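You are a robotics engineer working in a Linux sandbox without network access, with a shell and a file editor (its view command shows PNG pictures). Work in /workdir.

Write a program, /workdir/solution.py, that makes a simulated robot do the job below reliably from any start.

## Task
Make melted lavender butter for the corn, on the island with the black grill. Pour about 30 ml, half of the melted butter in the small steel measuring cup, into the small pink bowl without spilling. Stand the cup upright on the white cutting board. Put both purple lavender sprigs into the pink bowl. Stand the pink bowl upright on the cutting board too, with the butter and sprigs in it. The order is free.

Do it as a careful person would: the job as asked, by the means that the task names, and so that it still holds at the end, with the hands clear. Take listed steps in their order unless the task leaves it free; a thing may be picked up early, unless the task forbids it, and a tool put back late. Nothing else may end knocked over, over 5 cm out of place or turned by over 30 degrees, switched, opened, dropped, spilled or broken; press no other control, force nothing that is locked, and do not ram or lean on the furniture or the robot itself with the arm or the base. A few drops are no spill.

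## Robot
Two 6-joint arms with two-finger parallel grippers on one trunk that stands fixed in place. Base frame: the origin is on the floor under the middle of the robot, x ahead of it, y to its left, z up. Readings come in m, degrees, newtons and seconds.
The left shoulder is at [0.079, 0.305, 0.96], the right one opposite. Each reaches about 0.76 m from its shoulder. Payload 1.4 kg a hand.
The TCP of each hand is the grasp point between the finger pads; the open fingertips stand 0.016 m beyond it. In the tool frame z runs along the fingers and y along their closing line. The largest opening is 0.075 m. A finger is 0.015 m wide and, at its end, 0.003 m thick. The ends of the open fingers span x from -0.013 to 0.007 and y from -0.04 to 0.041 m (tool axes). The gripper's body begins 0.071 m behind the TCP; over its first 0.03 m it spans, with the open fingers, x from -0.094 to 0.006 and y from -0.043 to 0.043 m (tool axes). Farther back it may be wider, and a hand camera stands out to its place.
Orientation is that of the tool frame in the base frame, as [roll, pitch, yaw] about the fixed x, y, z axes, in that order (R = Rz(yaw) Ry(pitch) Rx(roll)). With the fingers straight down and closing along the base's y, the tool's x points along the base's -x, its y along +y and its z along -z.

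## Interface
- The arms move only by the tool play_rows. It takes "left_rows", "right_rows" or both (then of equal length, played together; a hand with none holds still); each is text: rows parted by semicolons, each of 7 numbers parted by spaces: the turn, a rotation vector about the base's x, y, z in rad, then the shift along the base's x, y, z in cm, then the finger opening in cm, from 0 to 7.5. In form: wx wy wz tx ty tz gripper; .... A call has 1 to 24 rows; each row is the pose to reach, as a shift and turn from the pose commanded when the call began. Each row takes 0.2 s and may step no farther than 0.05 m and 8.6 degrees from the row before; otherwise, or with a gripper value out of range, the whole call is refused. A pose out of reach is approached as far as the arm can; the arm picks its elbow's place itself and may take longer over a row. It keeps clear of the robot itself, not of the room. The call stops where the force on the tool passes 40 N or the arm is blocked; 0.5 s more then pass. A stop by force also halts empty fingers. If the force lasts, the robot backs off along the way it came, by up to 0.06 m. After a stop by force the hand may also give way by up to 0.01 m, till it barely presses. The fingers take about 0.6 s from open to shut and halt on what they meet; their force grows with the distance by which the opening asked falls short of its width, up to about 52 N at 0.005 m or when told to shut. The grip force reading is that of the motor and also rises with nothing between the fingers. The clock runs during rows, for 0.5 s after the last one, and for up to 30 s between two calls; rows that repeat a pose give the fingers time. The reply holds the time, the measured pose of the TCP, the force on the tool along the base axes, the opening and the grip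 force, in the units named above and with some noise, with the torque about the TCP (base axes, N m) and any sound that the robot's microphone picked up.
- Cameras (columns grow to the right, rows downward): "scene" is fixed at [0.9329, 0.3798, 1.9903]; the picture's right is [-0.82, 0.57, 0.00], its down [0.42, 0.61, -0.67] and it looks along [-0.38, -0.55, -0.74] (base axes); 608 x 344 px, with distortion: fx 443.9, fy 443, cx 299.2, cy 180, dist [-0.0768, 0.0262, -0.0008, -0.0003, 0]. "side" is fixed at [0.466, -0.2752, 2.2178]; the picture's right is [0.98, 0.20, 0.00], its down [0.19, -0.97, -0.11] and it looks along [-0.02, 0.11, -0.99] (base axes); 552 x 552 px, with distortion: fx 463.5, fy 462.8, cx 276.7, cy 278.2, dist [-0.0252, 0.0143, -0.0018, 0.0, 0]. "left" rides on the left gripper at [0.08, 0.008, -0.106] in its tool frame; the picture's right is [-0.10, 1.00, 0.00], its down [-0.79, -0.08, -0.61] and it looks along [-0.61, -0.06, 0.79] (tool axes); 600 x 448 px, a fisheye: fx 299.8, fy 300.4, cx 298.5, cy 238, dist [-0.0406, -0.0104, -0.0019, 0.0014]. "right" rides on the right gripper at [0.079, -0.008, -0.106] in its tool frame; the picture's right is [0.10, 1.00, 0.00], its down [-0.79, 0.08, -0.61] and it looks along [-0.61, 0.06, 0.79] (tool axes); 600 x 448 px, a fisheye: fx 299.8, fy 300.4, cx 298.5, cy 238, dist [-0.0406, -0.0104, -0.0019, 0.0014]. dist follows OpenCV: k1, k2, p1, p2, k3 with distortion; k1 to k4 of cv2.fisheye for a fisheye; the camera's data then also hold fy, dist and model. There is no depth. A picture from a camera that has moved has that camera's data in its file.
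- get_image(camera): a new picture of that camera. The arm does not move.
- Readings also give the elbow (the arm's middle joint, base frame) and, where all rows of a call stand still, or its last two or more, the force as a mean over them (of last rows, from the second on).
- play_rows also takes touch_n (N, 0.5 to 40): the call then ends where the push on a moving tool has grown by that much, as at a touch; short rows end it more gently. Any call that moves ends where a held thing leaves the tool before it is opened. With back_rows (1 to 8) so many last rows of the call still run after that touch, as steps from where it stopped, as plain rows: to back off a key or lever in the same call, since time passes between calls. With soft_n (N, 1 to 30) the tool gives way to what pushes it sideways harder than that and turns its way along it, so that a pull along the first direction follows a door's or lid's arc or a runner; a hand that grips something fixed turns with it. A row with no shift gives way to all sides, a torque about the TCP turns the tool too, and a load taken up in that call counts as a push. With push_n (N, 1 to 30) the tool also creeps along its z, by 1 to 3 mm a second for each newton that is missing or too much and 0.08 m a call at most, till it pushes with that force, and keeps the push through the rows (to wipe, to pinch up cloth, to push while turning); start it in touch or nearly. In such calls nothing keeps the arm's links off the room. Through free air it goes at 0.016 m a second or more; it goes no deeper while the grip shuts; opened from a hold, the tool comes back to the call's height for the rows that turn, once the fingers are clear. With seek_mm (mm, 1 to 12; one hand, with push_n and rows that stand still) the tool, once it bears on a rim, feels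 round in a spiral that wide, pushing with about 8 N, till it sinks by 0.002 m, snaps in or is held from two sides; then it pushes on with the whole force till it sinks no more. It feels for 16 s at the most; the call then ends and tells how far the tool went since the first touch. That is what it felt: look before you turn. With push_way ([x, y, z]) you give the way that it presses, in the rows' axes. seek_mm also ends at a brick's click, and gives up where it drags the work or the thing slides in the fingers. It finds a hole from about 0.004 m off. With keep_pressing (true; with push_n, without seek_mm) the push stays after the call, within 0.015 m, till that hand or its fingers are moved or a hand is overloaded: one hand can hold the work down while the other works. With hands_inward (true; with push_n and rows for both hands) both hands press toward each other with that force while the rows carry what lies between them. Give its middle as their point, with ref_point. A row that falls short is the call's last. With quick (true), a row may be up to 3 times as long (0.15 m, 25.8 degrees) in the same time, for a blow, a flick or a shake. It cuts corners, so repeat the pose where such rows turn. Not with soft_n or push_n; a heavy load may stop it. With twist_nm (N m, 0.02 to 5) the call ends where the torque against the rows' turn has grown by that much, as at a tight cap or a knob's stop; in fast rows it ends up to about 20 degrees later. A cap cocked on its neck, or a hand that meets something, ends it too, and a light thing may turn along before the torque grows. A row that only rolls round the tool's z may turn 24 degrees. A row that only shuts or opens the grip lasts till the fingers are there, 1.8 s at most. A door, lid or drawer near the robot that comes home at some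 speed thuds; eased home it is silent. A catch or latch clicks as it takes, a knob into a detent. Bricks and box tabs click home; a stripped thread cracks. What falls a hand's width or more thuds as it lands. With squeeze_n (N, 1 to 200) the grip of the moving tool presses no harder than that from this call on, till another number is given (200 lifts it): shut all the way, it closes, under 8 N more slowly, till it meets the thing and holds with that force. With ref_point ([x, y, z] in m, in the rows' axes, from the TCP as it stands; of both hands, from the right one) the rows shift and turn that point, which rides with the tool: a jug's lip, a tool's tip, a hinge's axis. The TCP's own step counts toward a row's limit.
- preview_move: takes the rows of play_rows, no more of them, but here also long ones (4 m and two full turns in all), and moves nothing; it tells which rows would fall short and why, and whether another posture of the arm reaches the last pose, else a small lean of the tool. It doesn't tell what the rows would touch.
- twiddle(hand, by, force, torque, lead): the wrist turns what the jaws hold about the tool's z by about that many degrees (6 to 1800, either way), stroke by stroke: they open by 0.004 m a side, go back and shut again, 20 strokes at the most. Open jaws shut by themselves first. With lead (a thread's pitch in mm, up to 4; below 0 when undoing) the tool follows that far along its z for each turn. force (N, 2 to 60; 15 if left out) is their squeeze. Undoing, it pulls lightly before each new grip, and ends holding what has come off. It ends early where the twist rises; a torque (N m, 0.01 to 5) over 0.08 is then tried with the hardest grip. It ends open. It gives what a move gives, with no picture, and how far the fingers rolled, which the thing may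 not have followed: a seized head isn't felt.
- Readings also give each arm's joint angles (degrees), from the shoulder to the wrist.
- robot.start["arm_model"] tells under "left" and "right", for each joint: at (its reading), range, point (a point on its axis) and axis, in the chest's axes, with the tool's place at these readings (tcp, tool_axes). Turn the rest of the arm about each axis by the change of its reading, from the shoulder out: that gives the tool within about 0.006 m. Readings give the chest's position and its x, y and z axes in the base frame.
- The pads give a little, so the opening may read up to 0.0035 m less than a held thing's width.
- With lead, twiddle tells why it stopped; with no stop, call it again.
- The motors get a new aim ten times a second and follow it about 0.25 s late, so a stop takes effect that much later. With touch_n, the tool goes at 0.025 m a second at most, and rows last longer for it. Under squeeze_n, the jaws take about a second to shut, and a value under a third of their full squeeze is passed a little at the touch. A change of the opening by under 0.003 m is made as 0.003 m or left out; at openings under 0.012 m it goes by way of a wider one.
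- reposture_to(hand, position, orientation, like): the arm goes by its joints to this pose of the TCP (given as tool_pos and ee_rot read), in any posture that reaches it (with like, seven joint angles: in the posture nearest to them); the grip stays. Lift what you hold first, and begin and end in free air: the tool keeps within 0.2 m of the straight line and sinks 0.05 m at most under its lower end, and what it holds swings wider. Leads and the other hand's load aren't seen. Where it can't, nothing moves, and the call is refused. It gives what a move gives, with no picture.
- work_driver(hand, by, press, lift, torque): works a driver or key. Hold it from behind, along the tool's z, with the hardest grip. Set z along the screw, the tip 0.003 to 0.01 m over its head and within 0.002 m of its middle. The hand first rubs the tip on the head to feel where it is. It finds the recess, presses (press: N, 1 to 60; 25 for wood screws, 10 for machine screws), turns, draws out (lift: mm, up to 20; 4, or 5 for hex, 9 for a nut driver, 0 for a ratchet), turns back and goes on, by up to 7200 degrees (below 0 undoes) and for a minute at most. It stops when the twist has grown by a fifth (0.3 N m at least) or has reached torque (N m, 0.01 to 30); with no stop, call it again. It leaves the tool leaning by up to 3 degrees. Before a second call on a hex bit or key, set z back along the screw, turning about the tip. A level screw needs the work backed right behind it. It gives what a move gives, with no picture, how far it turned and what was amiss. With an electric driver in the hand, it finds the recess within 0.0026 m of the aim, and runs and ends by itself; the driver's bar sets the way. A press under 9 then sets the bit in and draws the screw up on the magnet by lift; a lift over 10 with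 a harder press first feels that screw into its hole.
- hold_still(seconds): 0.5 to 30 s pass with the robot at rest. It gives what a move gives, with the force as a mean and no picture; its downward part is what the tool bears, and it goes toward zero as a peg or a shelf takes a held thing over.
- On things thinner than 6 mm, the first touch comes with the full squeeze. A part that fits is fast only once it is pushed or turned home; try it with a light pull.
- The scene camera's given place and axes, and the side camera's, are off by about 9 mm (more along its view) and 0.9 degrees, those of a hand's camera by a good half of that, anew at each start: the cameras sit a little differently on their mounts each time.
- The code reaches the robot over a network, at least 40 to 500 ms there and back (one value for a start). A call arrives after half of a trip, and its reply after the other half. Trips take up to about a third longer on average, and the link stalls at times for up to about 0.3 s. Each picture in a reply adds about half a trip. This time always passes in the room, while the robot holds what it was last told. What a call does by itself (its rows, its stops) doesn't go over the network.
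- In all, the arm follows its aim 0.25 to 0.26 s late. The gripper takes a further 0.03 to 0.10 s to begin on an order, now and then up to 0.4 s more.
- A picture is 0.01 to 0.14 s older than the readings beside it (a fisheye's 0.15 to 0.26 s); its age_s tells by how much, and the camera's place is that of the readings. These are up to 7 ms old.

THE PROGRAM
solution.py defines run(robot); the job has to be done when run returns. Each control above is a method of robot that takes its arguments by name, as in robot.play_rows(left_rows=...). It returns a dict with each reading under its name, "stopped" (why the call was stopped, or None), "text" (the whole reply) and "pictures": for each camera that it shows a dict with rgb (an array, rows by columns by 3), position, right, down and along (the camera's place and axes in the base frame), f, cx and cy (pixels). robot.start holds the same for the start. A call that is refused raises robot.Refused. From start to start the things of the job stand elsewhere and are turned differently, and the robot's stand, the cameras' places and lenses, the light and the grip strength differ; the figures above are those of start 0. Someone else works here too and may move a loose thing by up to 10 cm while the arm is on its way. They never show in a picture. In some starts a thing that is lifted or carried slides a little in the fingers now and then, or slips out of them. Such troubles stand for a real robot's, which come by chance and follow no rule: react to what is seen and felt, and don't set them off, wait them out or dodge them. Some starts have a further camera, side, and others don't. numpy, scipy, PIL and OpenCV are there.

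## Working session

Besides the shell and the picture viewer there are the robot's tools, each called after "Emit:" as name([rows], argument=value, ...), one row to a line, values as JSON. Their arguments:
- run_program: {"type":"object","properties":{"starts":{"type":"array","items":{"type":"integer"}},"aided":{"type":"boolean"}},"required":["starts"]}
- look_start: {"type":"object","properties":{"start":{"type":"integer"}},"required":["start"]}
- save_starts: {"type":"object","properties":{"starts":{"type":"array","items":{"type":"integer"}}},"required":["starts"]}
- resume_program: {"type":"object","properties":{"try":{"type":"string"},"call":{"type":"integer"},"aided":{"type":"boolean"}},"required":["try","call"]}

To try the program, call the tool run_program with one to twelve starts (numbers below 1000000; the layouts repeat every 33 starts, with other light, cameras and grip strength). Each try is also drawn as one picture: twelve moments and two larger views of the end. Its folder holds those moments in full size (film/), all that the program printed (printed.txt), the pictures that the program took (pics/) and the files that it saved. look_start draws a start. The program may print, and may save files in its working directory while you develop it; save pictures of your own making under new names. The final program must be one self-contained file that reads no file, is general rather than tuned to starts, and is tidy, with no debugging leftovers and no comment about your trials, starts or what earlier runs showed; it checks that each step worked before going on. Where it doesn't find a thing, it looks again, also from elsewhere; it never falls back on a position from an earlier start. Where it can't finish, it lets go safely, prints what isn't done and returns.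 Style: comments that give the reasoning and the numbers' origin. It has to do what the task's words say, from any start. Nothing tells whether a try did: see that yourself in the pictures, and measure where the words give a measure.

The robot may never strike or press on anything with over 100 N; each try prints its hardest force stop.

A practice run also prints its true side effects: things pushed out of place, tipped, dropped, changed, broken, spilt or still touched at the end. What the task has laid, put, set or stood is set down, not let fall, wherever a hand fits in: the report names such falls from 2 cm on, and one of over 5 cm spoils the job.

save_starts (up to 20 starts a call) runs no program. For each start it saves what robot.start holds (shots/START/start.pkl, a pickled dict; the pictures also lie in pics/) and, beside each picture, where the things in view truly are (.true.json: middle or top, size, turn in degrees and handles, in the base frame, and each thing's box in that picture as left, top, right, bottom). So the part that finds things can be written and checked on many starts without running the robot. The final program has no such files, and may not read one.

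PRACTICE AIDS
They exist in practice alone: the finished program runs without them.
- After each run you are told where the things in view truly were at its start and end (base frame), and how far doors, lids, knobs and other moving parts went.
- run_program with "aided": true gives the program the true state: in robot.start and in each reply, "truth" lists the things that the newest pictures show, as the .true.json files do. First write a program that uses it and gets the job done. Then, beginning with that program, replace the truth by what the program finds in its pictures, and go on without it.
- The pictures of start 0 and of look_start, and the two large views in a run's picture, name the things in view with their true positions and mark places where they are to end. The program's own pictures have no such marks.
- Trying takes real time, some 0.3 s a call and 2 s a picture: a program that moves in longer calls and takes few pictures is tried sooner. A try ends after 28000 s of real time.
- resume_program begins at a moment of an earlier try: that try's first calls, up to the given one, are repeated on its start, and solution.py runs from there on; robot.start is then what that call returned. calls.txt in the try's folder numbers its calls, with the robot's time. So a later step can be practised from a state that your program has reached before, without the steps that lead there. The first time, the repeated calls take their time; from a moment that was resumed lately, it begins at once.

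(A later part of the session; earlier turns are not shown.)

```bash
cd /workdir; cat src/p5_plans.py
```

```text
# ---------------------------------------------------------------------------------------------
# Choosing grasps. Cup and bowl are both wider than the gripper opens, so each is pinched by its
# wall, with one finger inside, above the butter. The pads then bear the weight's torque by
# pressure, not by friction, and the grasp is free to go round the rim to where the arm reaches.
# A plan's worth is its least room (m), plus a little for what else is wished for.
# ---------------------------------------------------------------------------------------------
STRADDLE = 0.034        # the opening with which the fingers go down on both sides of a wall
SHUT = 0.004            # about what they stand open on it
SPRIG_OPENING = 0.028
SPRIG_HOVER = 0.085     # above the bowl's rim, wherever someone may put the bowl
AMPLE = 0.022           # more room than this makes a plan no better
CARRY = 0.03            # a vessel is lifted by this much before it goes anywhere
TILTS = np.array([25, 48, 60, 70])      # a pour is checked at these tilts of the cup


class Vessel:
    """pinch: radius, height and outward lean of the wall where the TCP takes it.

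    hover: how far above that the fingertips are higher than any rim. droop: degrees by which
    the weight tips it in the grip, which no reading shows. foot: the radius that it stands on.
    """

    def __init__(self, name, rim, balls, pinch, hover, droop, foot):
        self.name, self.rim, self.balls, self.pinch = name, rim, balls, pinch
        self.hover, self.droop, self.foot = hover, droop, foot

    def grasps(self, around, pitch, facing):
        """Poses of the tool that pinch the wall, in the vessel's frame.

        around: where on the rim; pitch: the turn about the closing line, which is free;
        facing: 0 or 180, the side on which the camera is.
        """
        radius, height, lean = self.pinch
        return (turn("z", around) @ shift(radius, 0, height) @ turn("y", lean)
                @ turn("z", facing + 90) @ turn("y", -pitch) @ FINGERS_DOWN)

    def above(self, grasp, height):
        """The pose, in the vessel's frame, from which the fingers come down along the wall."""
        out = grasp[..., :2, 3] / self.pinch[0] * height * np.tan(np.radians(self.pinch[2]))
        return shift(out[..., 0], out[..., 1], height) @ grasp

    def load(self, grasp):
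        """The vessel as it hangs in the fingers."""
        hinge = turn("z", heading(grasp[:2, 3])) @ shift(self.pinch[0], 0, self.pinch[1])
        return Load(inverse(grasp) @ hinge @ turn("y", -self.droop) @ inverse(hinge), self.balls)


CUP = Vessel("cup", CUP_RIM, CUP_BALLS, (0.037, CUP_HEIGHT - 0.009, 0), 0.065, 4, 0.039)
BOWL = Vessel("bowl", BOWL_RIM, BOWL_BALLS, (0.0675, BOWL_HEIGHT - 0.014, 15), 0.055, 3, 0.05)


def grasp_room(arm, vessel, grasps):
    """The room that the arm has on its way down to these grasps and at the lift."""
    poses = [vessel.above(grasps, height) for height in (0, 0.02, vessel.hover)]
    q = arm.solve(arm.world.at[vessel.name] @ np.stack(poses, -3))
    return arm.room(q, STRADDLE, tips_touch=(vessel.name,)).min(-1)


def pouring_pose(bowl, spout, towards, tilt):
    """The cup's pose when it pours over the point spout of its rim, towards a heading.

    The lip stays over the bowl's middle, as low as leaves the foot 15 mm over the bowl's rim.
    """
    over_rim = np.interp(tilt, [0, 25, 45, 60], [0.074, 0.052, 0.034, 0.024])
    return (shift(bowl[0, 3], bowl[1, 3], bowl[2, 3] + BOWL_HEIGHT + over_rim) @ turn("z", towards)
            @ turn("y", tilt) @ shift(-CUP_INSIDE, 0, -CUP_HEIGHT) @ turn("z", -spout))


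def best_pour(eye, load):
    """The worth, spout and heading of the best way to pour with the cup so held."""
    arm, bowl = eye.arm, eye.arm.world.at["bowl"]
    pinch = heading(inverse(load.pose)[:2, 3])
    spout, towards = grid(np.arange(-180, 180, 15), np.arange(-180, 180, 15))
    cups = pouring_pose(bowl, spout[:, None], towards[:, None], TILTS)
    tools = cups @ inverse(load.pose)
    q = arm.solve(tools)
    # The butter must run neither over the fingers nor along the handle.
    some = ((np.abs(wrap(spout - pinch)) >= 95) & (np.abs(spout) >= 75)
            & (arm.reach_left(q).min(1) > 2))
    if not some.any():
        return -1, 0, 0
    spout, towards, cups, tools, q = (a[some] for a in (spout, towards, cups, tools, q))
    room = arm.room(q, SHUT, load, load_touches=("bowl",)).min(1)
    handle = from_wall(apply(cups, CUP_BALLS[-8:, :3]), bowl, BOWL_WALL).min((1, 2)) - 0.007
    # The camera has to see about half of the bowl's rim, and of the pool's edge within it.
    in_sight, pool = eye.sight(SHUT, load), apply(bowl, ring(0.033, 0.011, 24))
    rim_seen = in_sight(tools[:, :3], apply(bowl, ring(BOWL_RADIUS, BOWL_HEIGHT, 24)))
    cameras = (tools[:, 1:3] @ eye.mount)[..., None, :3, 3]
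    pool_seen = in_sight(tools[:, 1:3], pool) & BOWL_RIM.lets_see(pool, cameras, bowl[:3, 3])
    seen = np.minimum(rim_seen.mean(2).min(1), pool_seen.mean(2).min(1))
    worth = (np.minimum(np.minimum(room, handle), AMPLE) - 0.05 * np.maximum(0.65 - seen, 0)
             - 0.00002 * (180 - np.abs(wrap(spout - pinch))))
    best = np.argmax(worth)
    return worth[best], spout[best], towards[best]


def board_places(arm, vessel, load, keep_free=None):
    """Worth and pose of the places on the board at which a vessel so held can be stood.

    keep_free: spots, of which it is to leave at least one to the bowl and the hand on it.
    """
    board = arm.world.board
    across, along, yaw = grid(np.arange(-0.12, 0.121, 0.015), np.arange(-0.21, 0.211, 0.03),
                              np.arange(-180, 180, 15))
    places = board_pose(board) @ shift(across, along) @ turn("z", yaw)
    # Not just the foot is to be on the board, but most of the cup's handle too.
    middle = (vessel.balls[:, :3].min(0) + vessel.balls[:, :3].max(0)) / 2
    inside = np.minimum(inside_board(places[:, :3, 3], board) - vessel.foot,
                        inside_board(apply(places, [middle])[:, 0], board) - 0.022)
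    tools = (places @ inverse(load.pose))[:, None]
    q = arm.solve(shift(z=np.array([0, CARRY])) @ tools)
    some = (inside > 0.012) & (arm.reach_left(q).min(1) > 2)
    places, inside, q = places[some], inside[some], q[some]
    room = np.minimum(arm.room(q, SHUT, load, load_touches=("top",)).min(1),
                      arm.room(q[:, 0], STRADDLE))
    worth = np.minimum(room, AMPLE) - 0.4 * np.maximum(0.04 - inside, 0)
    if keep_free is not None and len(keep_free):
        ends = apply(places, [(0, 0, 0), (HANDLE_END - CUP_OUTSIDE, 0, 0)])[..., None, :2]
        worth -= 0.15 * np.maximum(0.19 - length(ends - keep_free).min(1).max(1), 0)
    return worth, places


def best_grasp(arm, vessel, worth_of, dislike):
    """The grasp on a vessel that leaves most room, both at the grasp and in what follows.

    worth_of(load, needed) rates what follows, and may give up once that is less than needed.
    """
    around, pitch, facing = grid(np.arange(-180, 180, 15), np.arange(0, 51, 10), (0, 180))
    grasps = vessel.grasps(around, pitch, facing)
    room = np.minimum(grasp_room(arm, vessel, grasps), AMPLE)
    # A little chance in the choice keeps a second try from being just like the first.
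    bonus = arm.random.uniform(0, 0.001, len(room)) - dislike(around)
    pose, best = arm.world.at.pop(vessel.name), (-1, None)
    for k in np.argsort(-room - bonus):
        if room[k] < 0.003 or room[k] + bonus[k] < best[0] + 0.003:
            break
        worth = min(room[k], worth_of(vessel.load(grasps[k]), best[0] - bonus[k])) + bonus[k]
        best = max(best, (worth, grasps[k]), key=lambda plan: plan[0])
    arm.world.at[vessel.name] = pose
    if best[0] < -0.02:
        raise Trouble(f"no grasp on the {vessel.name} will do")
    return best[1]


def sprig_grasps(along, skew, pitch, lean, facing):
    """Poses of the tool, in a sprig's frame, whose lowest corner is level with its underside."""
    poses = turn("x", lean) @ turn("z", facing) @ turn("y", -pitch) @ FINGERS_DOWN
    corners = apply(poses, [(-0.008, 0, FINGERTIP), (0.007, 0, FINGERTIP)])
    lowest = np.take_along_axis(corners, corners[..., 2].argmin(-1)[..., None, None], -2)[..., 0, :]
    tip = np.where(np.abs(pitch)[..., None] < 8, corners.mean(-2), lowest)
    return (shift(along) @ turn("z", skew)
            @ shift(-tip[..., 0], -tip[..., 1], -0.004 - lowest[..., 2]) @ poses)


def over_sprig(arm, tools, share=1.0):
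    """Poses on the way up from a sprig; far out it leans back, since the arm reaches less high."""
    out = tools[..., :2, 3] - shoulder(arm.side)[:2]
    back = out * (np.clip(length(out) - 0.45, 0, 0.04) / length(out))[..., None]
    return shift(-share * back[..., 0], -share * back[..., 1], share * SPRIG_HOVER) @ tools


def sprig_room(eye, sprig, grasps, opening):
    """The room on the way down to a sprig, and how much of the sprig is in sight from above."""
    arm = eye.arm
    tools = np.stack([over_sprig(arm, sprig @ grasps, share) for share in (0, 0.35, 1)], -3)
    room = arm.room(arm.solve(tools), opening, tips_touch=("top",)).min(-1)
    seen = eye.sight(opening)(tools[..., 2, :, :], apply(sprig, SPRIG_BALLS[1:, :3]))
    return room, seen.mean(-1)


def held_sprig(grasp):
    """A sprig as it lies in the fingers, which turn it square to themselves as they shut."""
    along = apply(grasp, [(0, 0, FINGERTIP)])[0, 0]
    skew = wrap(2 * heading(grasp[:2, 1]) - 180) / 2
    return Load(inverse(grasp) @ shift(along) @ turn("z", skew) @ shift(-along), SPRIG_BALLS)


def best_sprig_grasp(eye, sprig, others):
    """Worth and pose of the best grasp on a sprig, or None.

    The hand may pitch along the sprig, but hardly lean across it: with one fingertip on the
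    worktop, the other would then pass over a stem that is only 6 mm high.
    """
    choices = grid((-0.012, 0, 0.012, 0.024), np.arange(-30, 31, 15), np.arange(-40, 41, 10),
                   (-8, -4, 0, 4, 8), (0, 180))
    # At a steep pitch the fingers' slanting edges lie low, and must not cross the sprig.
    along, skew, pitch, lean, facing = (a[(choices[1] == 0) | (choices[2] <= 20)] for a in choices)
    grasps = sprig_grasps(along, skew, pitch, lean, facing)
    room, seen = sprig_room(eye, sprig, grasps, SPRIG_OPENING)
    tips = apply(sprig @ grasps, fingertips(SPRIG_OPENING))
    for other in others:
        room = np.minimum(room, from_line(tips, *apply(other, SPRIG_BALLS[[0, -1], :3])).min(1))
    worth = (np.minimum(room, 0.012) + 0.008 * seen - 0.0005 * np.abs(lean) - 0.1 * np.abs(along)
             - 0.0002 * np.abs(skew) - 0.00005 * np.abs(pitch - 10)
             + eye.arm.random.uniform(0, 0.001, len(room)))
    for k in [k for k in np.argsort(-worth) if room[k] > 0.005][:20]:
        if best_release(eye.arm, held_sprig(grasps[k]).pose, [])[0] > 0.006:
            return worth[k], grasps[k]
    return None


def best_rake(eye, sprig):
    """Where the shut fingers go down behind a sprig, and the pull that brings it into the open.

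    Caught in its middle it comes along; caught nearer to one end it also swings round.
    """
    world, plans = eye.arm.world, []
    pitch, lean, facing = grid(np.arange(-40, 41, 10), np.arange(-40, 41, 5), (0, 180))
    for along, towards in zip(*grid((0, -0.03, 0.03), (65, 90, 115, -65, -90, -115))):
        pull = np.r_[direction(towards), 0] * (0.04 if along else 0.07)
        # Friction resists its turning as if it all lay 33 mm from the middle.
        swing = np.degrees(along * pull[1] / (along**2 + 0.033**2))
        after = sprig @ shift(*pull) @ shift(along) @ turn("z", swing) @ shift(-along)
        grasps = shift(y=-0.015 * np.sign(towards)) @ sprig_grasps(along, 0, pitch, lean, facing)
        ends = apply(sprig, [(along, -0.015 * np.sign(towards), 0), pull + [along, 0, 0]])
        if (min(ends[:, 0].min() - 0.012, after[0, 3] - 0.028) < world.edge
                or world.distance(apply(after, SPRIG_BALLS[:, :3]), ("top",)).min() < 0.01):
            continue
        room, seen = sprig_room(eye, sprig, grasps, 0)
        room = np.minimum(room, sprig_room(eye, sprig @ shift(*pull), grasps, 0)[0])
        worth = (np.minimum(room, 0.012) + 0.006 * seen - 0.0002 * np.abs(lean)
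                 - 0.0001 * np.abs(pitch) + eye.arm.random.uniform(0, 0.001, len(room)))
        best = np.argmax(worth - (room < 0.003))
        if room[best] >= 0.003 and (then := best_sprig_grasp(eye, after, [])) is not None:
            plans.append((worth[best] + then[0] - 0.0001 * abs(abs(towards) - 90) - 0.1 * abs(along),
                          grasps[best], pull))
    if not plans:
        raise Trouble("the hand does not get at the sprig")
    return max(plans, key=lambda plan: plan[0])[1:]


def best_release(arm, held, others):
    """Room and pose of the tool that lay a sprig so held across the bowl, beside the others."""
    bowl = arm.world.at["bowl"]
    yaw, slant, roll = grid(np.arange(-180, 180, 15), np.arange(-30, 31, 15), np.arange(-40, 41, 10))
    # The bowl is half a ball, in which a sprig comes to rest 34 mm from the middle of the rim.
    tools = (bowl @ shift(z=BOWL_HEIGHT) @ turn("z", yaw) @ turn("y", slant)
             @ shift(z=-0.027 + 0.005 * len(others)) @ turn("x", roll) @ inverse(held))
    q = arm.solve(shift(z=np.array([0, 0.025, 0.055])) @ tools[:, None])
    room = np.minimum(arm.room(q, 0.016).min(1), 0.018)
    # Head to tail, the sprigs can be told apart, and leave most of the rim free for the fingers.
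    worth = room - sum(0.00003 * np.abs(wrap(yaw - other + 180)) for other in others)
    best = np.argmax(worth - 0.00003 * np.abs(roll) - 0.00015 * np.abs(slant))
    return room[best], tools[best]
```

```bash
cd /workdir; for s in 231 239 242 238; do echo "== $s"; grep -v -E "meter|pool " runs/031_start$s/log.txt | cut -c1-170 | grep -B6 -A3 TROUBLE | head -50; done; echo; grep -h "low look" runs/031_start*/log.txt | awk '{print $7,$8}' | sort | uniq -c
```

```text
== 231
[299s cpu 65 v32] lines [1.     0.2727]
[299s cpu 65 v32] STEP move_sprig
[307s cpu 67 v33] hover sprig [ 0.0027 -0.0035  0.    ] 0.0 0.0136 along skew pitch lean [ -8.   0. -20.  -0.] None
[311s cpu 68 v34] low look sprig False [0. 0. 0.] 0.0
[319s cpu 68 v34] pressed [-0.0004  0.0015  0.0016]
[323s cpu 68 v34] width 0.0
[323s cpu 68 v34] TROUBLE the fingers hold nothing
[328s cpu 68 v34] STEP move_sprig
[331s cpu 71 v35] hover sprig [ 0.0831 -0.0134  0.    ] 4.0 -0.0035 along skew pitch lean [ -8.   0. -20.  -0.] None
[337s cpu 73 v36] hover sprig [ 0.015  -0.0006  0.    ] 0.0 0.0123 along skew pitch lean [ 7.  0. 10. -0.] None
== 239
[284s cpu 67 v31] low look sprig True [0.0001 0.     0.    ] 0.0
[293s cpu 67 v31] pressed [-0.0005  0.0003 -0.0003]
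[298s cpu 67 v31] width 0.0038
[306s cpu 68 v32] hover bowl [-0.0002 -0.0009  0.0008] 0.0
[310s cpu 68 v33] low look bowl True [-0.0003  0.0009  0.0008] 0.0
[310s cpu 68 v33] release 0.018 0.0038
[314s cpu 68 v33] TROUBLE the arm was stopped: stopped in row 9 (right hand): the held thing left the tool; the commanded pose is now the measured one
[317s cpu 68 v33] STEP move_sprig
[322s cpu 69 v34] not seen from hover
[453s cpu 103 v52] lines [0.9999 0.963 ]
== 242
[123s cpu 48 v13] low look cup True [ 0.0056 -0.0031 -0.0011] 0.0
[123s cpu 48 v13] grasp -45.0 0.0118
[130s cpu 48 v13] at grasp [0.0021 0.0002 0.0036]
[132s cpu 48 v13] width 0.0061
[136s cpu 48 v13] lifted [-0.0002 -0.0036  1.      0.0011  0.0005  0.0301] 0.0061
[138s cpu 48 v13] pour 0.022 135 -180
[152s cpu 49 v13] TROUBLE a pose was out of the arm's reach
[174s cpu 52 v13] stood [ 0.0076 -0.0136  0.9999 -0.0008  0.0015  0.    ] 0.0058
[182s cpu 53 v14] STEP pour
[189s cpu 54 v15] hover cup [-0.     -0.0025 -0.0012] 10.1625
--
[352s cpu 68 v34] lines [0.9567 0.0498]
[352s cpu 68 v34] STEP move_sprig
[358s cpu 71 v35] hover sprig [ 0.0091 -0.0011  0.    ] 0.0 0.0209 along skew pitch lean [ -8.   0. -10.  -0.] None
[363s cpu 73 v36] low look sprig False [0. 0. 0.] 0.0
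[370s cpu 73 v36] pressed [-0.0005 -0.0003  0.0013]
[374s cpu 73 v36] width 0.0
[374s cpu 73 v36] TROUBLE the fingers hold nothing
[379s cpu 73 v36] STEP move_sprig
[383s cpu 76 v37] not seen from hover
[393s cpu 79 v38] hover sprig [0.0446 0.067  0.    ] 12.0 -0.0171 along skew pitch lean [ -8.   0. -10.  -0.] None
== 238
[379s cpu 81 v40] hover sprig [0.012  0.0015 0.    ] 0.0 0.0114 along skew pitch lean [ -8.   0. -19.  20.] [0.0296 0.0634 0.    ]
[382s cpu 84 v41] low look sprig False [0. 0. 0.] 0.0
[391s cpu 84 v41] pressed [-0.0003 -0.0004  0.0052]
[395s cpu 84 v41] raked [0.0187 0.0408 0.0034]
[410s cpu 88 v43] now at [-0.0133  0.0376  0.    ] 16.0
[410s cpu 88 v43] STEP move_sprig
[410s cpu 90 v43] TROUBLE the hand does not get at the sprig
[416s cpu 90 v43] STEP move_sprig
[416s cpu 91 v43] TROUBLE the hand does not get at the sprig
[419s cpu 91 v43] STEP move_bowl
[423s cpu 91 v44] hover bowl [-0.0015  0.0028  0.0037] 0.0
[426s cpu 91 v45] low look bowl True [ 0.0048  0.006  -0.    ] 0.0

     36 bowl True
     21 cup False
      7 cup True
      4 sprig False
     31 sprig True
```

```bash
cd /workdir; cat runs/031_start235/calls.txt | cut -c1-220 | sed -n 95,135p; ls runs/031_start235 runs/031_start235/film
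```

```text
95 194.5 s play_rows
96 197.1 s hold_still
97 198.1 s hold_still
98 198.2 s get_image
99 199.9 s play_rows
100 202.4 s hold_still
101 203.5 s hold_still
102 203.6 s get_image
103 205.0 s play_rows
104 207.6 s hold_still
105 208.7 s hold_still
106 208.8 s get_image
107 212.6 s play_rows
108 215.2 s hold_still
109 222.3 s play_rows
110 225.7 s play_rows
111 227.1 s play_rows
112 228.1 s play_rows
113 229.4 s play_rows
114 230.8 s play_rows
115 233.0 s play_rows
116 234.0 s play_rows
117 236.0 s play_rows
118 237.1 s hold_still
119 237.2 s get_image
120 240.3 s play_rows
121 241.4 s hold_still
122 241.6 s get_image
123 245.2 s play_rows
124 246.3 s hold_still
125 246.3 s get_image
126 249.2 s play_rows
127 250.3 s hold_still
128 250.4 s get_image
129 253.0 s play_rows
130 254.3 s play_rows
131 255.8 s play_rows
132 257.1 s play_rows
133 258.5 s play_rows
134 259.9 s play_rows
135 262.1 s play_rows
runs/031_start235:
calls.txt
film
film.png
log.txt
my_v000.pkl
my_v001.pkl
my_v002.pkl
my_v003.pkl
my_v004.pkl
my_v005.pkl
my_v006.pkl
my_v007.pkl
my_v008.pkl
my_v009.pkl
my_v010.pkl
my_v011.pkl
my_v012.pkl
my_v013.pkl
my_v014.pkl
my_v015.pkl
my_v016.pkl
my_v017.pkl
my_v018.pkl
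my_v019.pkl
my_v020.pkl
my_v021.pkl
my_v022.pkl
my_v023.pkl
my_v024.pkl
my_v025.pkl
my_v026.pkl
my_v027.pkl
my_v028.pkl
my_v029.pkl
my_v030.pkl
my_v031.pkl
my_v032.pkl
my_v033.pkl
my_v034.pkl
my_v035.pkl
my_v036.pkl
my_v037.pkl
my_v038.pkl
my_v039.pkl
my_v040.pkl
my_v041.pkl
my_v042.pkl
my_v043.pkl
my_v044.pkl
my_v045.pkl
my_v046.pkl
my_v047.pkl
my_v048.pkl
my_v049.pkl
my_v050.pkl
my_v051.pkl
my_v052.pkl
my_v053.pkl
my_v054.pkl
my_v055.pkl
my_v056.pkl
my_v057.pkl
my_v058.pkl
my_v059.pkl
my_v060.pkl
my_v061.pkl
my_v062.pkl
my_v063.pkl
my_v064.pkl
my_v065.pkl
my_v066.pkl
pics
printed.txt
solution.py

runs/031_start235/film:
00_0s.png
01_21s.png
02_57s.png
03_111s.png
04_142s.png
05_172s.png
06_215s.png
07_254s.png
08_322s.png
09_380s.png
10_478s.png
11_541s.png
```

```bash
cd /workdir; cat runs/031_start235/printed.txt | cut -c1-400 | tail -30; grep -l "held thing left" runs/*/log.txt runs/*/printed.txt 2>/dev/null; grep -h "hold nothing" runs/*/log.txt | wc -l; grep -l "hold nothing" runs/*/log.txt
```

```text
Could not put the sprigs into the bowl yet: the arm was stopped: stopped in row 8 (right hand): the held thing left the tool; the commanded pose is now the measured one.
runs/017_start105/log.txt
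runs/031_start235/log.txt
runs/031_start239/log.txt
runs/017_start105/printed.txt
runs/031_start235/printed.txt
runs/031_start239/printed.txt
9
runs/013_start100/log.txt
runs/013_start101/log.txt
runs/013_start105/log.txt
runs/026_start228/log.txt
runs/031_start231/log.txt
runs/031_start242/log.txt
```

View /workdir/runs/031_start235/film.png

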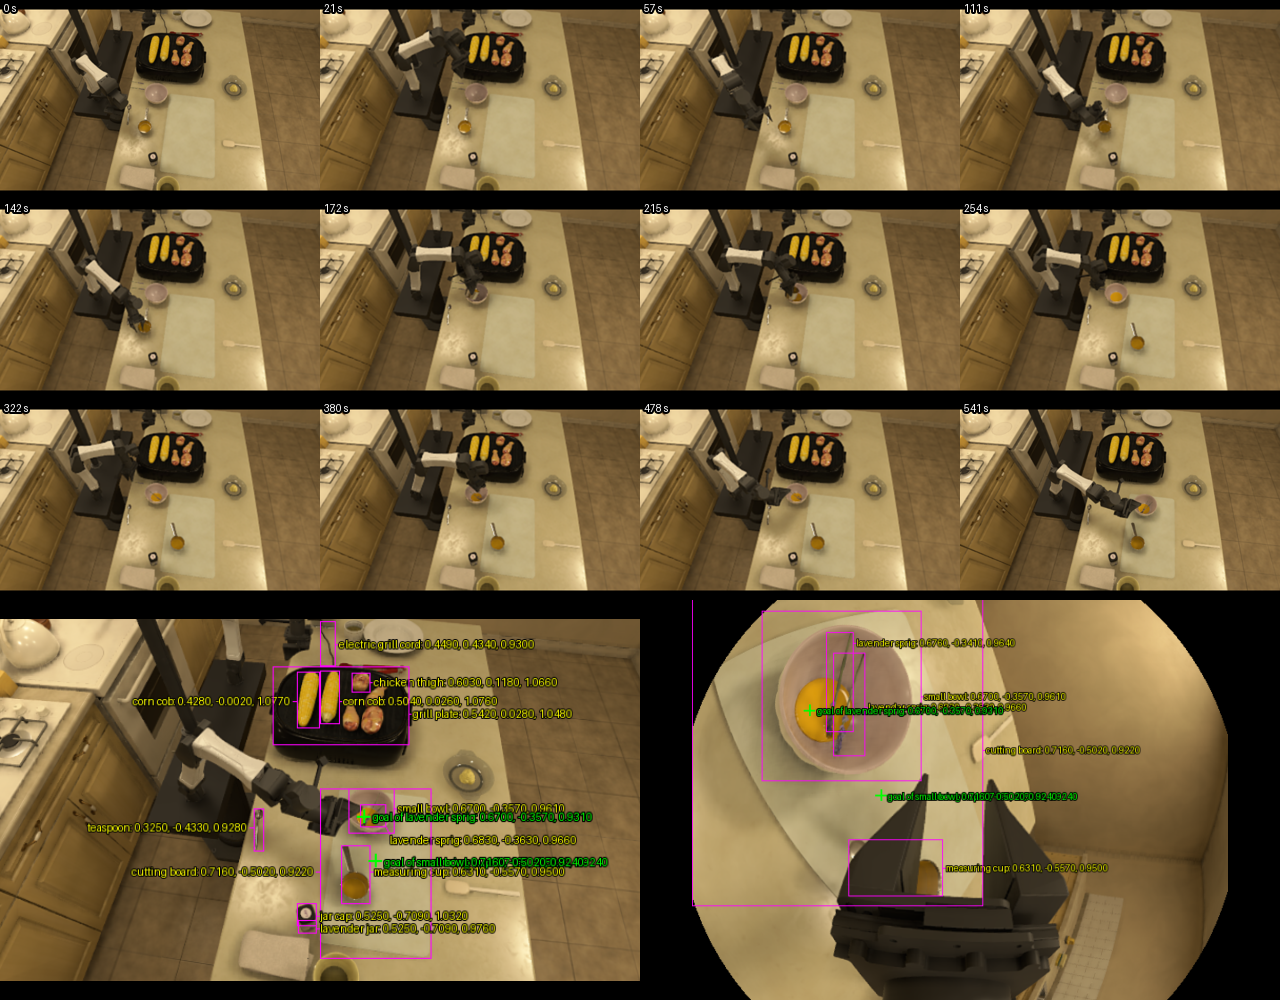

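```bash
cd /workdir; grep -v -E "meter|pool " runs/017_start105/log.txt | cut -c1-200 | grep -B5 -A6 "held thing" ; echo; grep -h "width" runs/026_*/log.txt | awk '{print $6}' | tr '\n' ' '; echo; for f in runs/031_*/log.txt; do echo $f $(grep -E "width|release" $f | awk '{print $5, $6, $7}' | tr '\n' '|'); done
```

```text
[159s cpu 53 v16] stood [-0.018   0.0137  0.9997  0.0028 -0.0008  0.0032] 0.005
[182s cpu 58 v20] STEP pour
[188s cpu 59 v21] hover cup [ 0.003   0.0005 -0.0012] 60.0 0.0093
[196s cpu 59 v21] at grasp [-0.0027  0.0009 -0.0027]
[197s cpu 59 v21] width 0.0059
[202s cpu 59 v21] TROUBLE the arm was stopped: stopped in row 7 (left hand): the held thing left the tool; the commanded pose is now the measured one
[214s cpu 62 v23] STEP pour
[219s cpu 63 v24] hover cup [-0.0001 -0.0022  0.0003] 30.0 0.0093
[227s cpu 63 v24] at grasp [-0.0002  0.0001 -0.0016]
[228s cpu 63 v24] width 0.0069
[232s cpu 63 v24] lifted [ 0.005  -0.0032  1.      0.0008 -0.      0.0299] 0.0066
[234s cpu 63 v24] pour 0.018 -150 -60

0.0052 0.0059 0.0063 0.0056 0.0051 0.0042 0.0038 0.0058 0.0062 0.0042 0.004 0.0075 0.005 0.0047 0.0062 0.0053 0.0054 0.0064 0.0054 0.0061 0.0061 0.007 0.0058 0.0061 0.006 0.0039 0.0041 0.0074 0.0073 0.0036 0.0062 0.0075 0.0058 0.0044 0.0 0.0058 0.0058 0.006 0.0043 0.0041 0.0069 0.0055 0.0055 0.0057 0.0065 
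runs/031_start231/log.txt width 0.0057 |width 0.006 |release 0.018 0.0058|width 0.0 |width 0.0065 |release 0.018 0.0065|width 0.0056 |
runs/031_start232/log.txt width 0.0059 |width 0.0059 |release 0.018 0.0056|width 0.0041 |release 0.018 0.0041|width 0.0067 |
runs/031_start233/log.txt width 0.0066 |width 0.006 |release 0.018 0.006|width 0.0062 |release 0.0176 0.0062|width 0.0074 |
runs/031_start234/log.txt width 0.0053 |width 0.0048 |release 0.018 0.0051|width 0.0062 |release 0.018 0.0062|width 0.0053 |
runs/031_start235/log.txt width 0.0067 |width 0.0063 |width 0.0055 |release 0.018 0.0055|width 0.0067 |
runs/031_start236/log.txt width 0.0057 |width 0.0064 |release 0.018 0.0064|width 0.006 |release 0.018 0.006|width 0.0057 |
runs/031_start237/log.txt width 0.0068 |width 0.0061 |release 0.018 0.0061|width 0.0058 |release 0.0176 0.0058|width 0.0068 |
runs/031_start238/log.txt width 0.0076 |width 0.0068 |release 0.018 0.0064|width 0.0064 |width 0.006 |release 0.0098 0.006|
runs/031_start239/log.txt width 0.0055 |width 0.0061 |release 0.018 0.0061|width 0.0038 |release 0.018 0.0038|width 0.0053 |
runs/031_start240/log.txt width 0.0061 |width 0.0054 |release 0.018 0.0054|width 0.0065 |release 0.018 0.0065|width 0.0061 |
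runs/031_start241/log.txt width 0.007 |width 0.0062 |release 0.018 0.0062|width 0.0066 |release 0.018 0.0066|width 0.0053 |
runs/031_start242/log.txt width 0.0061 |width 0.0051 |width 0.0061 |release 0.018 0.0065|width 0.0 |width 0.0049 |release 0.018 0.0051|width 0.0053 |
```

```bash
cd /workdir; sed -n 1,89p src/p2_world.py; ls runs/031_start235/pics | head -80 | tr '\n' ' '
```

```text
# ---------------------------------------------------------------------------------------------
# What stands on the island, and how far points are from it.
# ---------------------------------------------------------------------------------------------
def _solid(sideways, above):
    """The distance to an upright solid, from those to its side and its top."""
    return (np.hypot(np.maximum(sideways, 0), np.maximum(above, 0))
            + np.minimum(np.maximum(sideways, above), 0))


def from_post(points, centre, radius, top):
    return _solid(length(points[..., :2] - centre) - radius, points[..., 2] - top)


def from_block(points, centre, yaw, half, corner, top):
    along, across = direction(yaw), direction(yaw + 90)
    offset = points[..., :2] - centre
    outline = _solid(np.abs(offset @ along) - half[0] + corner,
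                     np.abs(offset @ across) - half[1] + corner) - corner
    return _solid(outline, points[..., 2] - top)


def from_line(points, a, b):
    a, b = np.asarray(a), np.asarray(b)
    share = np.clip((points - a) @ (b - a) / ((b - a) @ (b - a)), 0, 1)
    return length(points - a - share[..., None] * (b - a))


def from_wall(points, pose, profile):
    """The distance to the wall of an upright vessel with that (radius, height) profile."""
    section = np.stack([length(points[..., :2] - pose[:2, 3]), points[..., 2] - pose[2, 3]], -1)
    return np.min([from_line(section, a, b) for a, b in zip(profile, profile[1:])], 0)


def board_pose(board):
    return shift(board[0], board[1], BOARD_TOP) @ turn("z", board[2])


def inside_board(points, board):
    """How far the points lie inside the outline of a board at x, y, yaw."""
    offset = points[..., :2] - board[:2]
    return np.minimum(BOARD_HALF[0] - np.abs(offset @ direction(board[2])),
                      BOARD_HALF[1] - np.abs(offset @ direction(board[2] + 90)))


def inside_grill(points, grill):
    return -from_block(points, grill[:2], grill[2], GRILL_HALF, GRILL_CORNER, np.inf)


class World:
    """Where the things were last seen."""

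    def __init__(self):
        self.at = {}                    # the poses of "cup" and "bowl", unless they are in the hand
        self.sprigs = []                # the poses of those that lie loose
        self.board = self.grill = None  # x, y, yaw
        self.edge = None                # x of the island's near edge
        self.posts = []                 # other tall things: x, y, radius, top
        self.unsure = True              # while so, the arm keeps above all that stands about

    def footing(self, point):
        """The height of what a thing stands on there."""
        return BOARD_TOP if inside_board(point, self.board) > 0 else TOP

    def distance(self, points, without=()):
        """From each point to the nearest thing, leaving out those that are named."""
        found = [np.ones(points.shape[:-1])]
        if "top" not in without:
            found.append(points[..., 2] - BOARD_TOP)
        if self.unsure:
            # The island begins just ahead of the hands as they stand at the start.
            found.append(_solid(0.32 - points[..., 0], points[..., 2] - POST_TOP))
        if self.grill is not None:
            place = (self.grill[:2], self.grill[2])
            found.append(from_block(points, *place, GRILL_HALF, GRILL_CORNER, GRILL_TOP - 0.01)
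                         - 0.01)
            found.append(from_block(points, *place, (0.16, 0.15), 0.03, FOOD_TOP))
        if "bowl" in self.at and "bowl" not in without:
            found.append(from_wall(points, self.at["bowl"], BOWL_WALL) - 0.0025)
        if "cup" in self.at and "cup" not in without:
            # The butter counts as solid: no finger is to dip into it.
            wall = [(0.0, 0.02), (0.037, 0.02), (0.037, 0.0), (0.037, CUP_HEIGHT - 0.002)]
            found.append(from_wall(points, self.at["cup"], np.array(wall)) - 0.002)
        if "cup" in self.at:
            ends = apply(self.at["cup"], [(0.046, 0, 0.046), (HANDLE_END - 0.006, 0, 0.046)])
            found.append(from_line(points, *ends) - 0.009)
        found += [from_post(points, post[:2], *post[2:]) for post in self.posts]
        return np.min(found, 0)
000_left.json 000_left.png 000_right.json 000_right.png 000_scene.json 000_scene.png 000_side.json 000_side.png 004_right.json 004_right.png 007_right.json 007_right.png 011_right.json 011_right.png 016_right.json 016_right.png 020_right.json 020_right.png 023_right.json 023_right.png 027_right.json 027_right.png 031_right.json 031_right.png 037_right.json 037_right.png 040_right.json 040_right.png 045_right.json 045_right.png 049_right.json 049_right.png 053_right.json 053_right.png 058_right.json 058_right.png 062_right.json 062_right.png 066_right.json 066_right.png 071_right.json 071_right.png 085_right.json 085_right.png 090_right.json 090_right.png 095_right.json 095_right.png 099_right.json 099_right.png 104_right.json 104_right.png 108_right.json 108_right.png 113_right.json 113_right.png 117_right.json 117_right.png 122_right.json 122_right.png 126_right.json 126_right.png 141_right.json 141_right.png 145_right.json 145_right.png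 148_right.json 148_right.png 151_right.json 151_right.png 166_right.json 166_right.png 169_right.json 169_right.png 172_right.json 172_right.png 176_right.json 176_right.png 179_right.json 179_right.png 
```

```bash
cd /workdir; cat dev/lib.py; cat src/p4b_find.py | sed -n 1,130p
```

```text
import glob,os,sys,json,pickle,time
ROOT='/workdir'
def debug(*a): print(*a)
for _f in sorted(glob.glob(ROOT+'/src/p*.py')):
    exec(compile(open(_f).read(),_f,'exec'))
np.set_printoptions(precision=4,suppress=True,linewidth=170)
def truth_of(s):
    th={}
    for f in glob.glob(f'{ROOT}/shots/{s}/pics/*.true.json'):
        for t in json.load(open(f))['things']: th[(t['name'],tuple(t.get('centre',t.get('top'))))]=t
    return list(th.values())
def world_of(truth):
    g=lambda n:[t for t in truth if t['name']==n]
    w=World(); B=np.array(g('cutting board')[0].get('top',g('cutting board')[0].get('centre')))[:2]
    w.board=np.r_[B,-0.5]; w.grill=np.r_[B+[-0.174,0.53],0]; w.edge=B[0]-0.42
    w.posts=[np.r_[B+[-0.191,-0.207],0.03,1.045],np.r_[B+[-0.1,-0.34],0.055,1.045]]
    c=g('measuring cup')[0]; w.cup=w.at['cup']=shift(*c['centre'][:2],c['foot_top_z'][0])@turn('z',c['yaw'])@shift(-0.0435); w.unsure=False
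    b=g('small bowl')[0]; w.bowl=w.at['bowl']=shift(*b['centre'][:2],b['foot_top_z'][0])
    w.sprigs=[shift(*t['centre'])@turn('z',t['yaw']) for t in g('lavender sprig')]
    return w
def load_view(run,k):
    import glob
    f=glob.glob(f'{ROOT}/runs/*{run}/my_v{k:03d}.pkl'); d=pickle.load(open(sorted(f)[-1],'rb'))
    v=View.__new__(View); v.__dict__.update(d); v.image=cv2.imdecode(d['image'],1).astype(np.float32)
    v.clear=np.unpackbits(d['clear'])[:v.image.shape[0]*v.image.shape[1]].reshape(v.image.shape[:2]); return v
def draw(v,extra=()):
    im=np.ascontiguousarray(v.image[...,::-1].astype(np.uint8))
    def pts(P,c):
        for p in v.pixels(P): cv2.circle(im,tuple(np.round(p).astype(int)),1,c,-1)
    if 'bowl' in v.at: pts(apply(v.at['bowl'],ring(BOWL_RADIUS,BOWL_HEIGHT,24)),(255,0,255))
    if 'cup' in v.at: pts(apply(v.at['cup'],np.r_[ring(CUP_INSIDE,CUP_HEIGHT,16),[(x,0,0.05) for x in (0.06,0.09,0.126)]]),(255,0,0))
    for s in v.sprigs: pts(apply(s,SPRIG_BALLS[[0,3,6],:3]),(0,0,255))
    for P in extra: pts(P,(0,255,0))
    return im
def show(run,ks,out='/tmp/show.png',cols=3,scale=0.75):
    ims=[]
    for k in ks:
        im=draw(load_view(run,k)); cv2.putText(im,f'{run} v{k}',(5,20),0,0.6,(255,255,255),2); ims.append(cv2.resize(im,None,fx=scale,fy=scale,interpolation=cv2.INTER_AREA))
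    while len(ims)%cols: ims.append(0*ims[0])
    cv2.imwrite(out,np.vstack([np.hstack(ims[i:i+cols]) for i in range(0,len(ims),cols)]))
def survey_of(run):
    """The survey's views with their calibrated poses, and the first view after it."""
    log=open(sorted(glob.glob(f'{ROOT}/runs/*{run}'))[-1]+('/printed.txt' if run.startswith('012') else '/log.txt')).read().splitlines()
    n=int([l for l in log if '] world' in l][0].split(']')[0].split('v')[-1])
    after=load_view(run,n); views=[load_view(run,k) for k in range(n-9,n)]
    for v in views:
        v.pose=tool_pose(after.side,v.read_q+after.offsets)@after.mount
    white=balance(views[:7],cells((after.at['bowl']+after.at['cup'])[:2,3]/2,(0.14,0.25),0.01,TOP))
    return views,after
def runs(): return [os.path.basename(r) for r in sorted(glob.glob(ROOT+'/runs/*')) if os.path.exists(r+'/my_v009.pkl') and (os.path.exists(r+'/log.txt') and '] world' in open(r+'/log.txt').read())]
def start_of(run): return int(run.split('start')[1])


# ---------------------------------------------------------------------------------------------
# Finding things in a picture.
# ---------------------------------------------------------------------------------------------
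def ramp(values, low, high):
    return np.clip((values - low) / (high - low), 0, 1)


def butter_colour(red, blue, light):
    """Butter has hardly any blue (-1 and less); the steel wall above it mirrors it (-0.6)."""
    return ramp(-blue, 0.25, 0.55) * ramp(red, 0.0, 0.08)


def bowl_colour(red, blue, light):
    """The bowl is redder (0.05) and bluer (0.19) than the worktop; the board is less red."""
    return ramp(red + 0.6 * blue, 0.04, 0.14) * ramp(blue, -0.02, 0.06) * ramp(light, -1.3, -0.9)


class Rim:
    """What a vessel's rim looks like: a level circle with a colour inside it.

    alone: how much it counts against a place that the colour goes on outside the circle.
    """

    def __init__(self, radius, height, colour, alone, strength):
        self.radius, self.height, self.colour = radius, height, colour
        self.alone, self.strength = alone, strength

    def search(self, view, foot, within, slack):
        """The place of the vessel's foot at which the colour best ends in a circle, if any.

        It looks up to within (m) to the sides of foot, and up to slack above and below.
        """
        step, band = self.radius / 16, 0.16 * self.radius
        out = length(cells((0, 0), self.radius + band, step, 0)) - self.radius
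        found = []
        for rise in np.linspace(-slack, slack, 1 + 2 * int(np.ceil(np.sqrt(slack / 0.008)))):
            points = cells(foot, within + self.radius + band, step, foot[2] + rise + self.height)
            *colours, seen = view.colours(points)
            match = self.colour(*colours)
            inner, share = mean_under(match, seen, (out < 0) & (out > -band))
            outer, _ = mean_under(match, seen, (out > 0) & (out < band))
            middle, _ = mean_under(np.maximum(match, butter_colour(*colours)), seen, out < 0)
            # A pool in the bowl looks just like the cup, except that it has pink all round it.
            pink, _ = mean_under(bowl_colour(*colours), seen, (out > 0) & (out < band))
            rating = (inner - self.alone * outer) * middle * ramp(share, 0.2, 0.6) * (pink < 0.5)
            rating[length(points[..., :2] - foot[:2]) > within] = 0
            best = np.unravel_index(np.argmax(rating), rating.shape)
            found.append((rating[best], points[best] - [0, 0, self.height]))
        rating, place = max(found, key=lambda f: f[0])
        return place if rating > 0.2 else None

    def refine(self, view, foot, slack):
        """Fits the circle to edges. Gives the foot's place and the share of the rim that fits."""
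        outward = ring(1, 0, 90)
        circle = foot + self.radius * outward + [0, 0, self.height]
        moved = np.zeros(3)
        # The search is good to a tenth of the radius, which takes more pixels from close by.
        widest = max(5, round(0.1 * self.radius * view.focal[0] / length(foot - view.pose[:3, 3])))
        for reach in (widest, 5, 3, 2):
            pixels, across, strong = view.edges(circle + moved, outward, reach, self.strength)

            def misses(move):
                return ((view.pixels(circle + move) - pixels) * across).sum(1)[strong > 0.1]

            moved = robust_fit(misses, moved, (0.02, 0.02, slack), reach / 3, 3)
        return foot + moved, (np.abs(misses(moved)) < 1.2).sum() / len(circle)

    def lets_see(self, points, camera, foot):
        """Whether a camera sees these points in the vessel over its near wall."""
        share = (foot[2] + self.height - points[..., 2:]) / (camera[..., 2:] - points[..., 2:])
        return length((points + share * (camera - points) - foot)[..., :2]) < 0.9 * self.radius

    def find(self, view, foot, within, slack=0.008, needed=0.35):
        place = self.search(view, foot, within, slack)
        if place is None:
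            return None
        # In a flat view of half a rim, the old place may be the better one to fit from.
        starts = (place, foot) if length(place - foot) < 0.015 else (place,)
        place, share = max((self.refine(view, start, slack + 0.001) for start in starts),
                           key=lambda fit: fit[1])
        return place if share >= needed else None


BOWL_RIM = Rim(BOWL_RADIUS, BOWL_HEIGHT - 0.0004, bowl_colour, 1,
               lambda red, blue, light: 3 * red + 2.5 * blue + np.abs(light) * 0.6 + light * 0.2)
CUP_RIM = Rim(CUP_INSIDE, CUP_HEIGHT - 0.001, butter_colour, 1.8,
              lambda red, blue, light: 0.6 * red - blue + 0.3 * light)


def best_outline(total, count, points, within, yaws, inside):
    """x, y and yaw of the outline in which the matches at a grid of points best end; or None.

    total: the sum of the matches over count views. inside(points, place) tells how far points
    lie inside the outline.
    """
    match, seen = total / np.maximum(count, 1), count > 0
    near, step = points[..., :2].mean((0, 1)), points[1, 0, 0] - points[0, 0, 0]
    kernel, found = cells((0, 0), 0.33, step, TOP), []
    for yaw in yaws:
        depth = inside(kernel, np.array([0, 0, yaw]))
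        inner, share = mean_under(match, seen, (depth > 0) & (depth < 0.025))
        outer, _ = mean_under(match, seen, (depth < 0) & (depth > -0.025))
        rating = (inner - outer) * np.sqrt(np.maximum(share, 0))
        rating[(np.abs(points[..., :2] - near) > within).any(-1)] = 0
        best = np.unravel_index(np.argmax(rating), rating.shape)
        found.append((rating[best], np.r_[points[best][:2], yaw]))
    rating, place = max(found, key=lambda f: f[0])
    return place if rating > 0.15 else None


def find_board(views, near, within, turns, step):
    """The rectangle near an x, y and yaw that is paler and greener than what lies round it."""
    points = cells(near, np.add(within, 0.32), step, BOARD_TOP)
    total = count = 0
    for view in views:
        red, blue, light, seen = view.colours(points)
        seen &= light > -0.6    # what is darker is an arm or a thing in front of it
        # The board is less red (-0.05) and bluer (0.09) than the worktop.
        total = total + seen * ramp(0.5 * blue - red, 0.02, 0.07) * ramp(-red, -0.01, 0.02)
        count = count + seen
    return best_outline(total, count, points, within, near[2] + turns, inside_board)


def find_grill(views, near, within, turns, step, heights):
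    """The patch over which the views show black, or the food on it, at all these heights."""
    points = cells(near, np.add(within, 0.32), step, TOP)
    total = count = 0
    for view in views:
```

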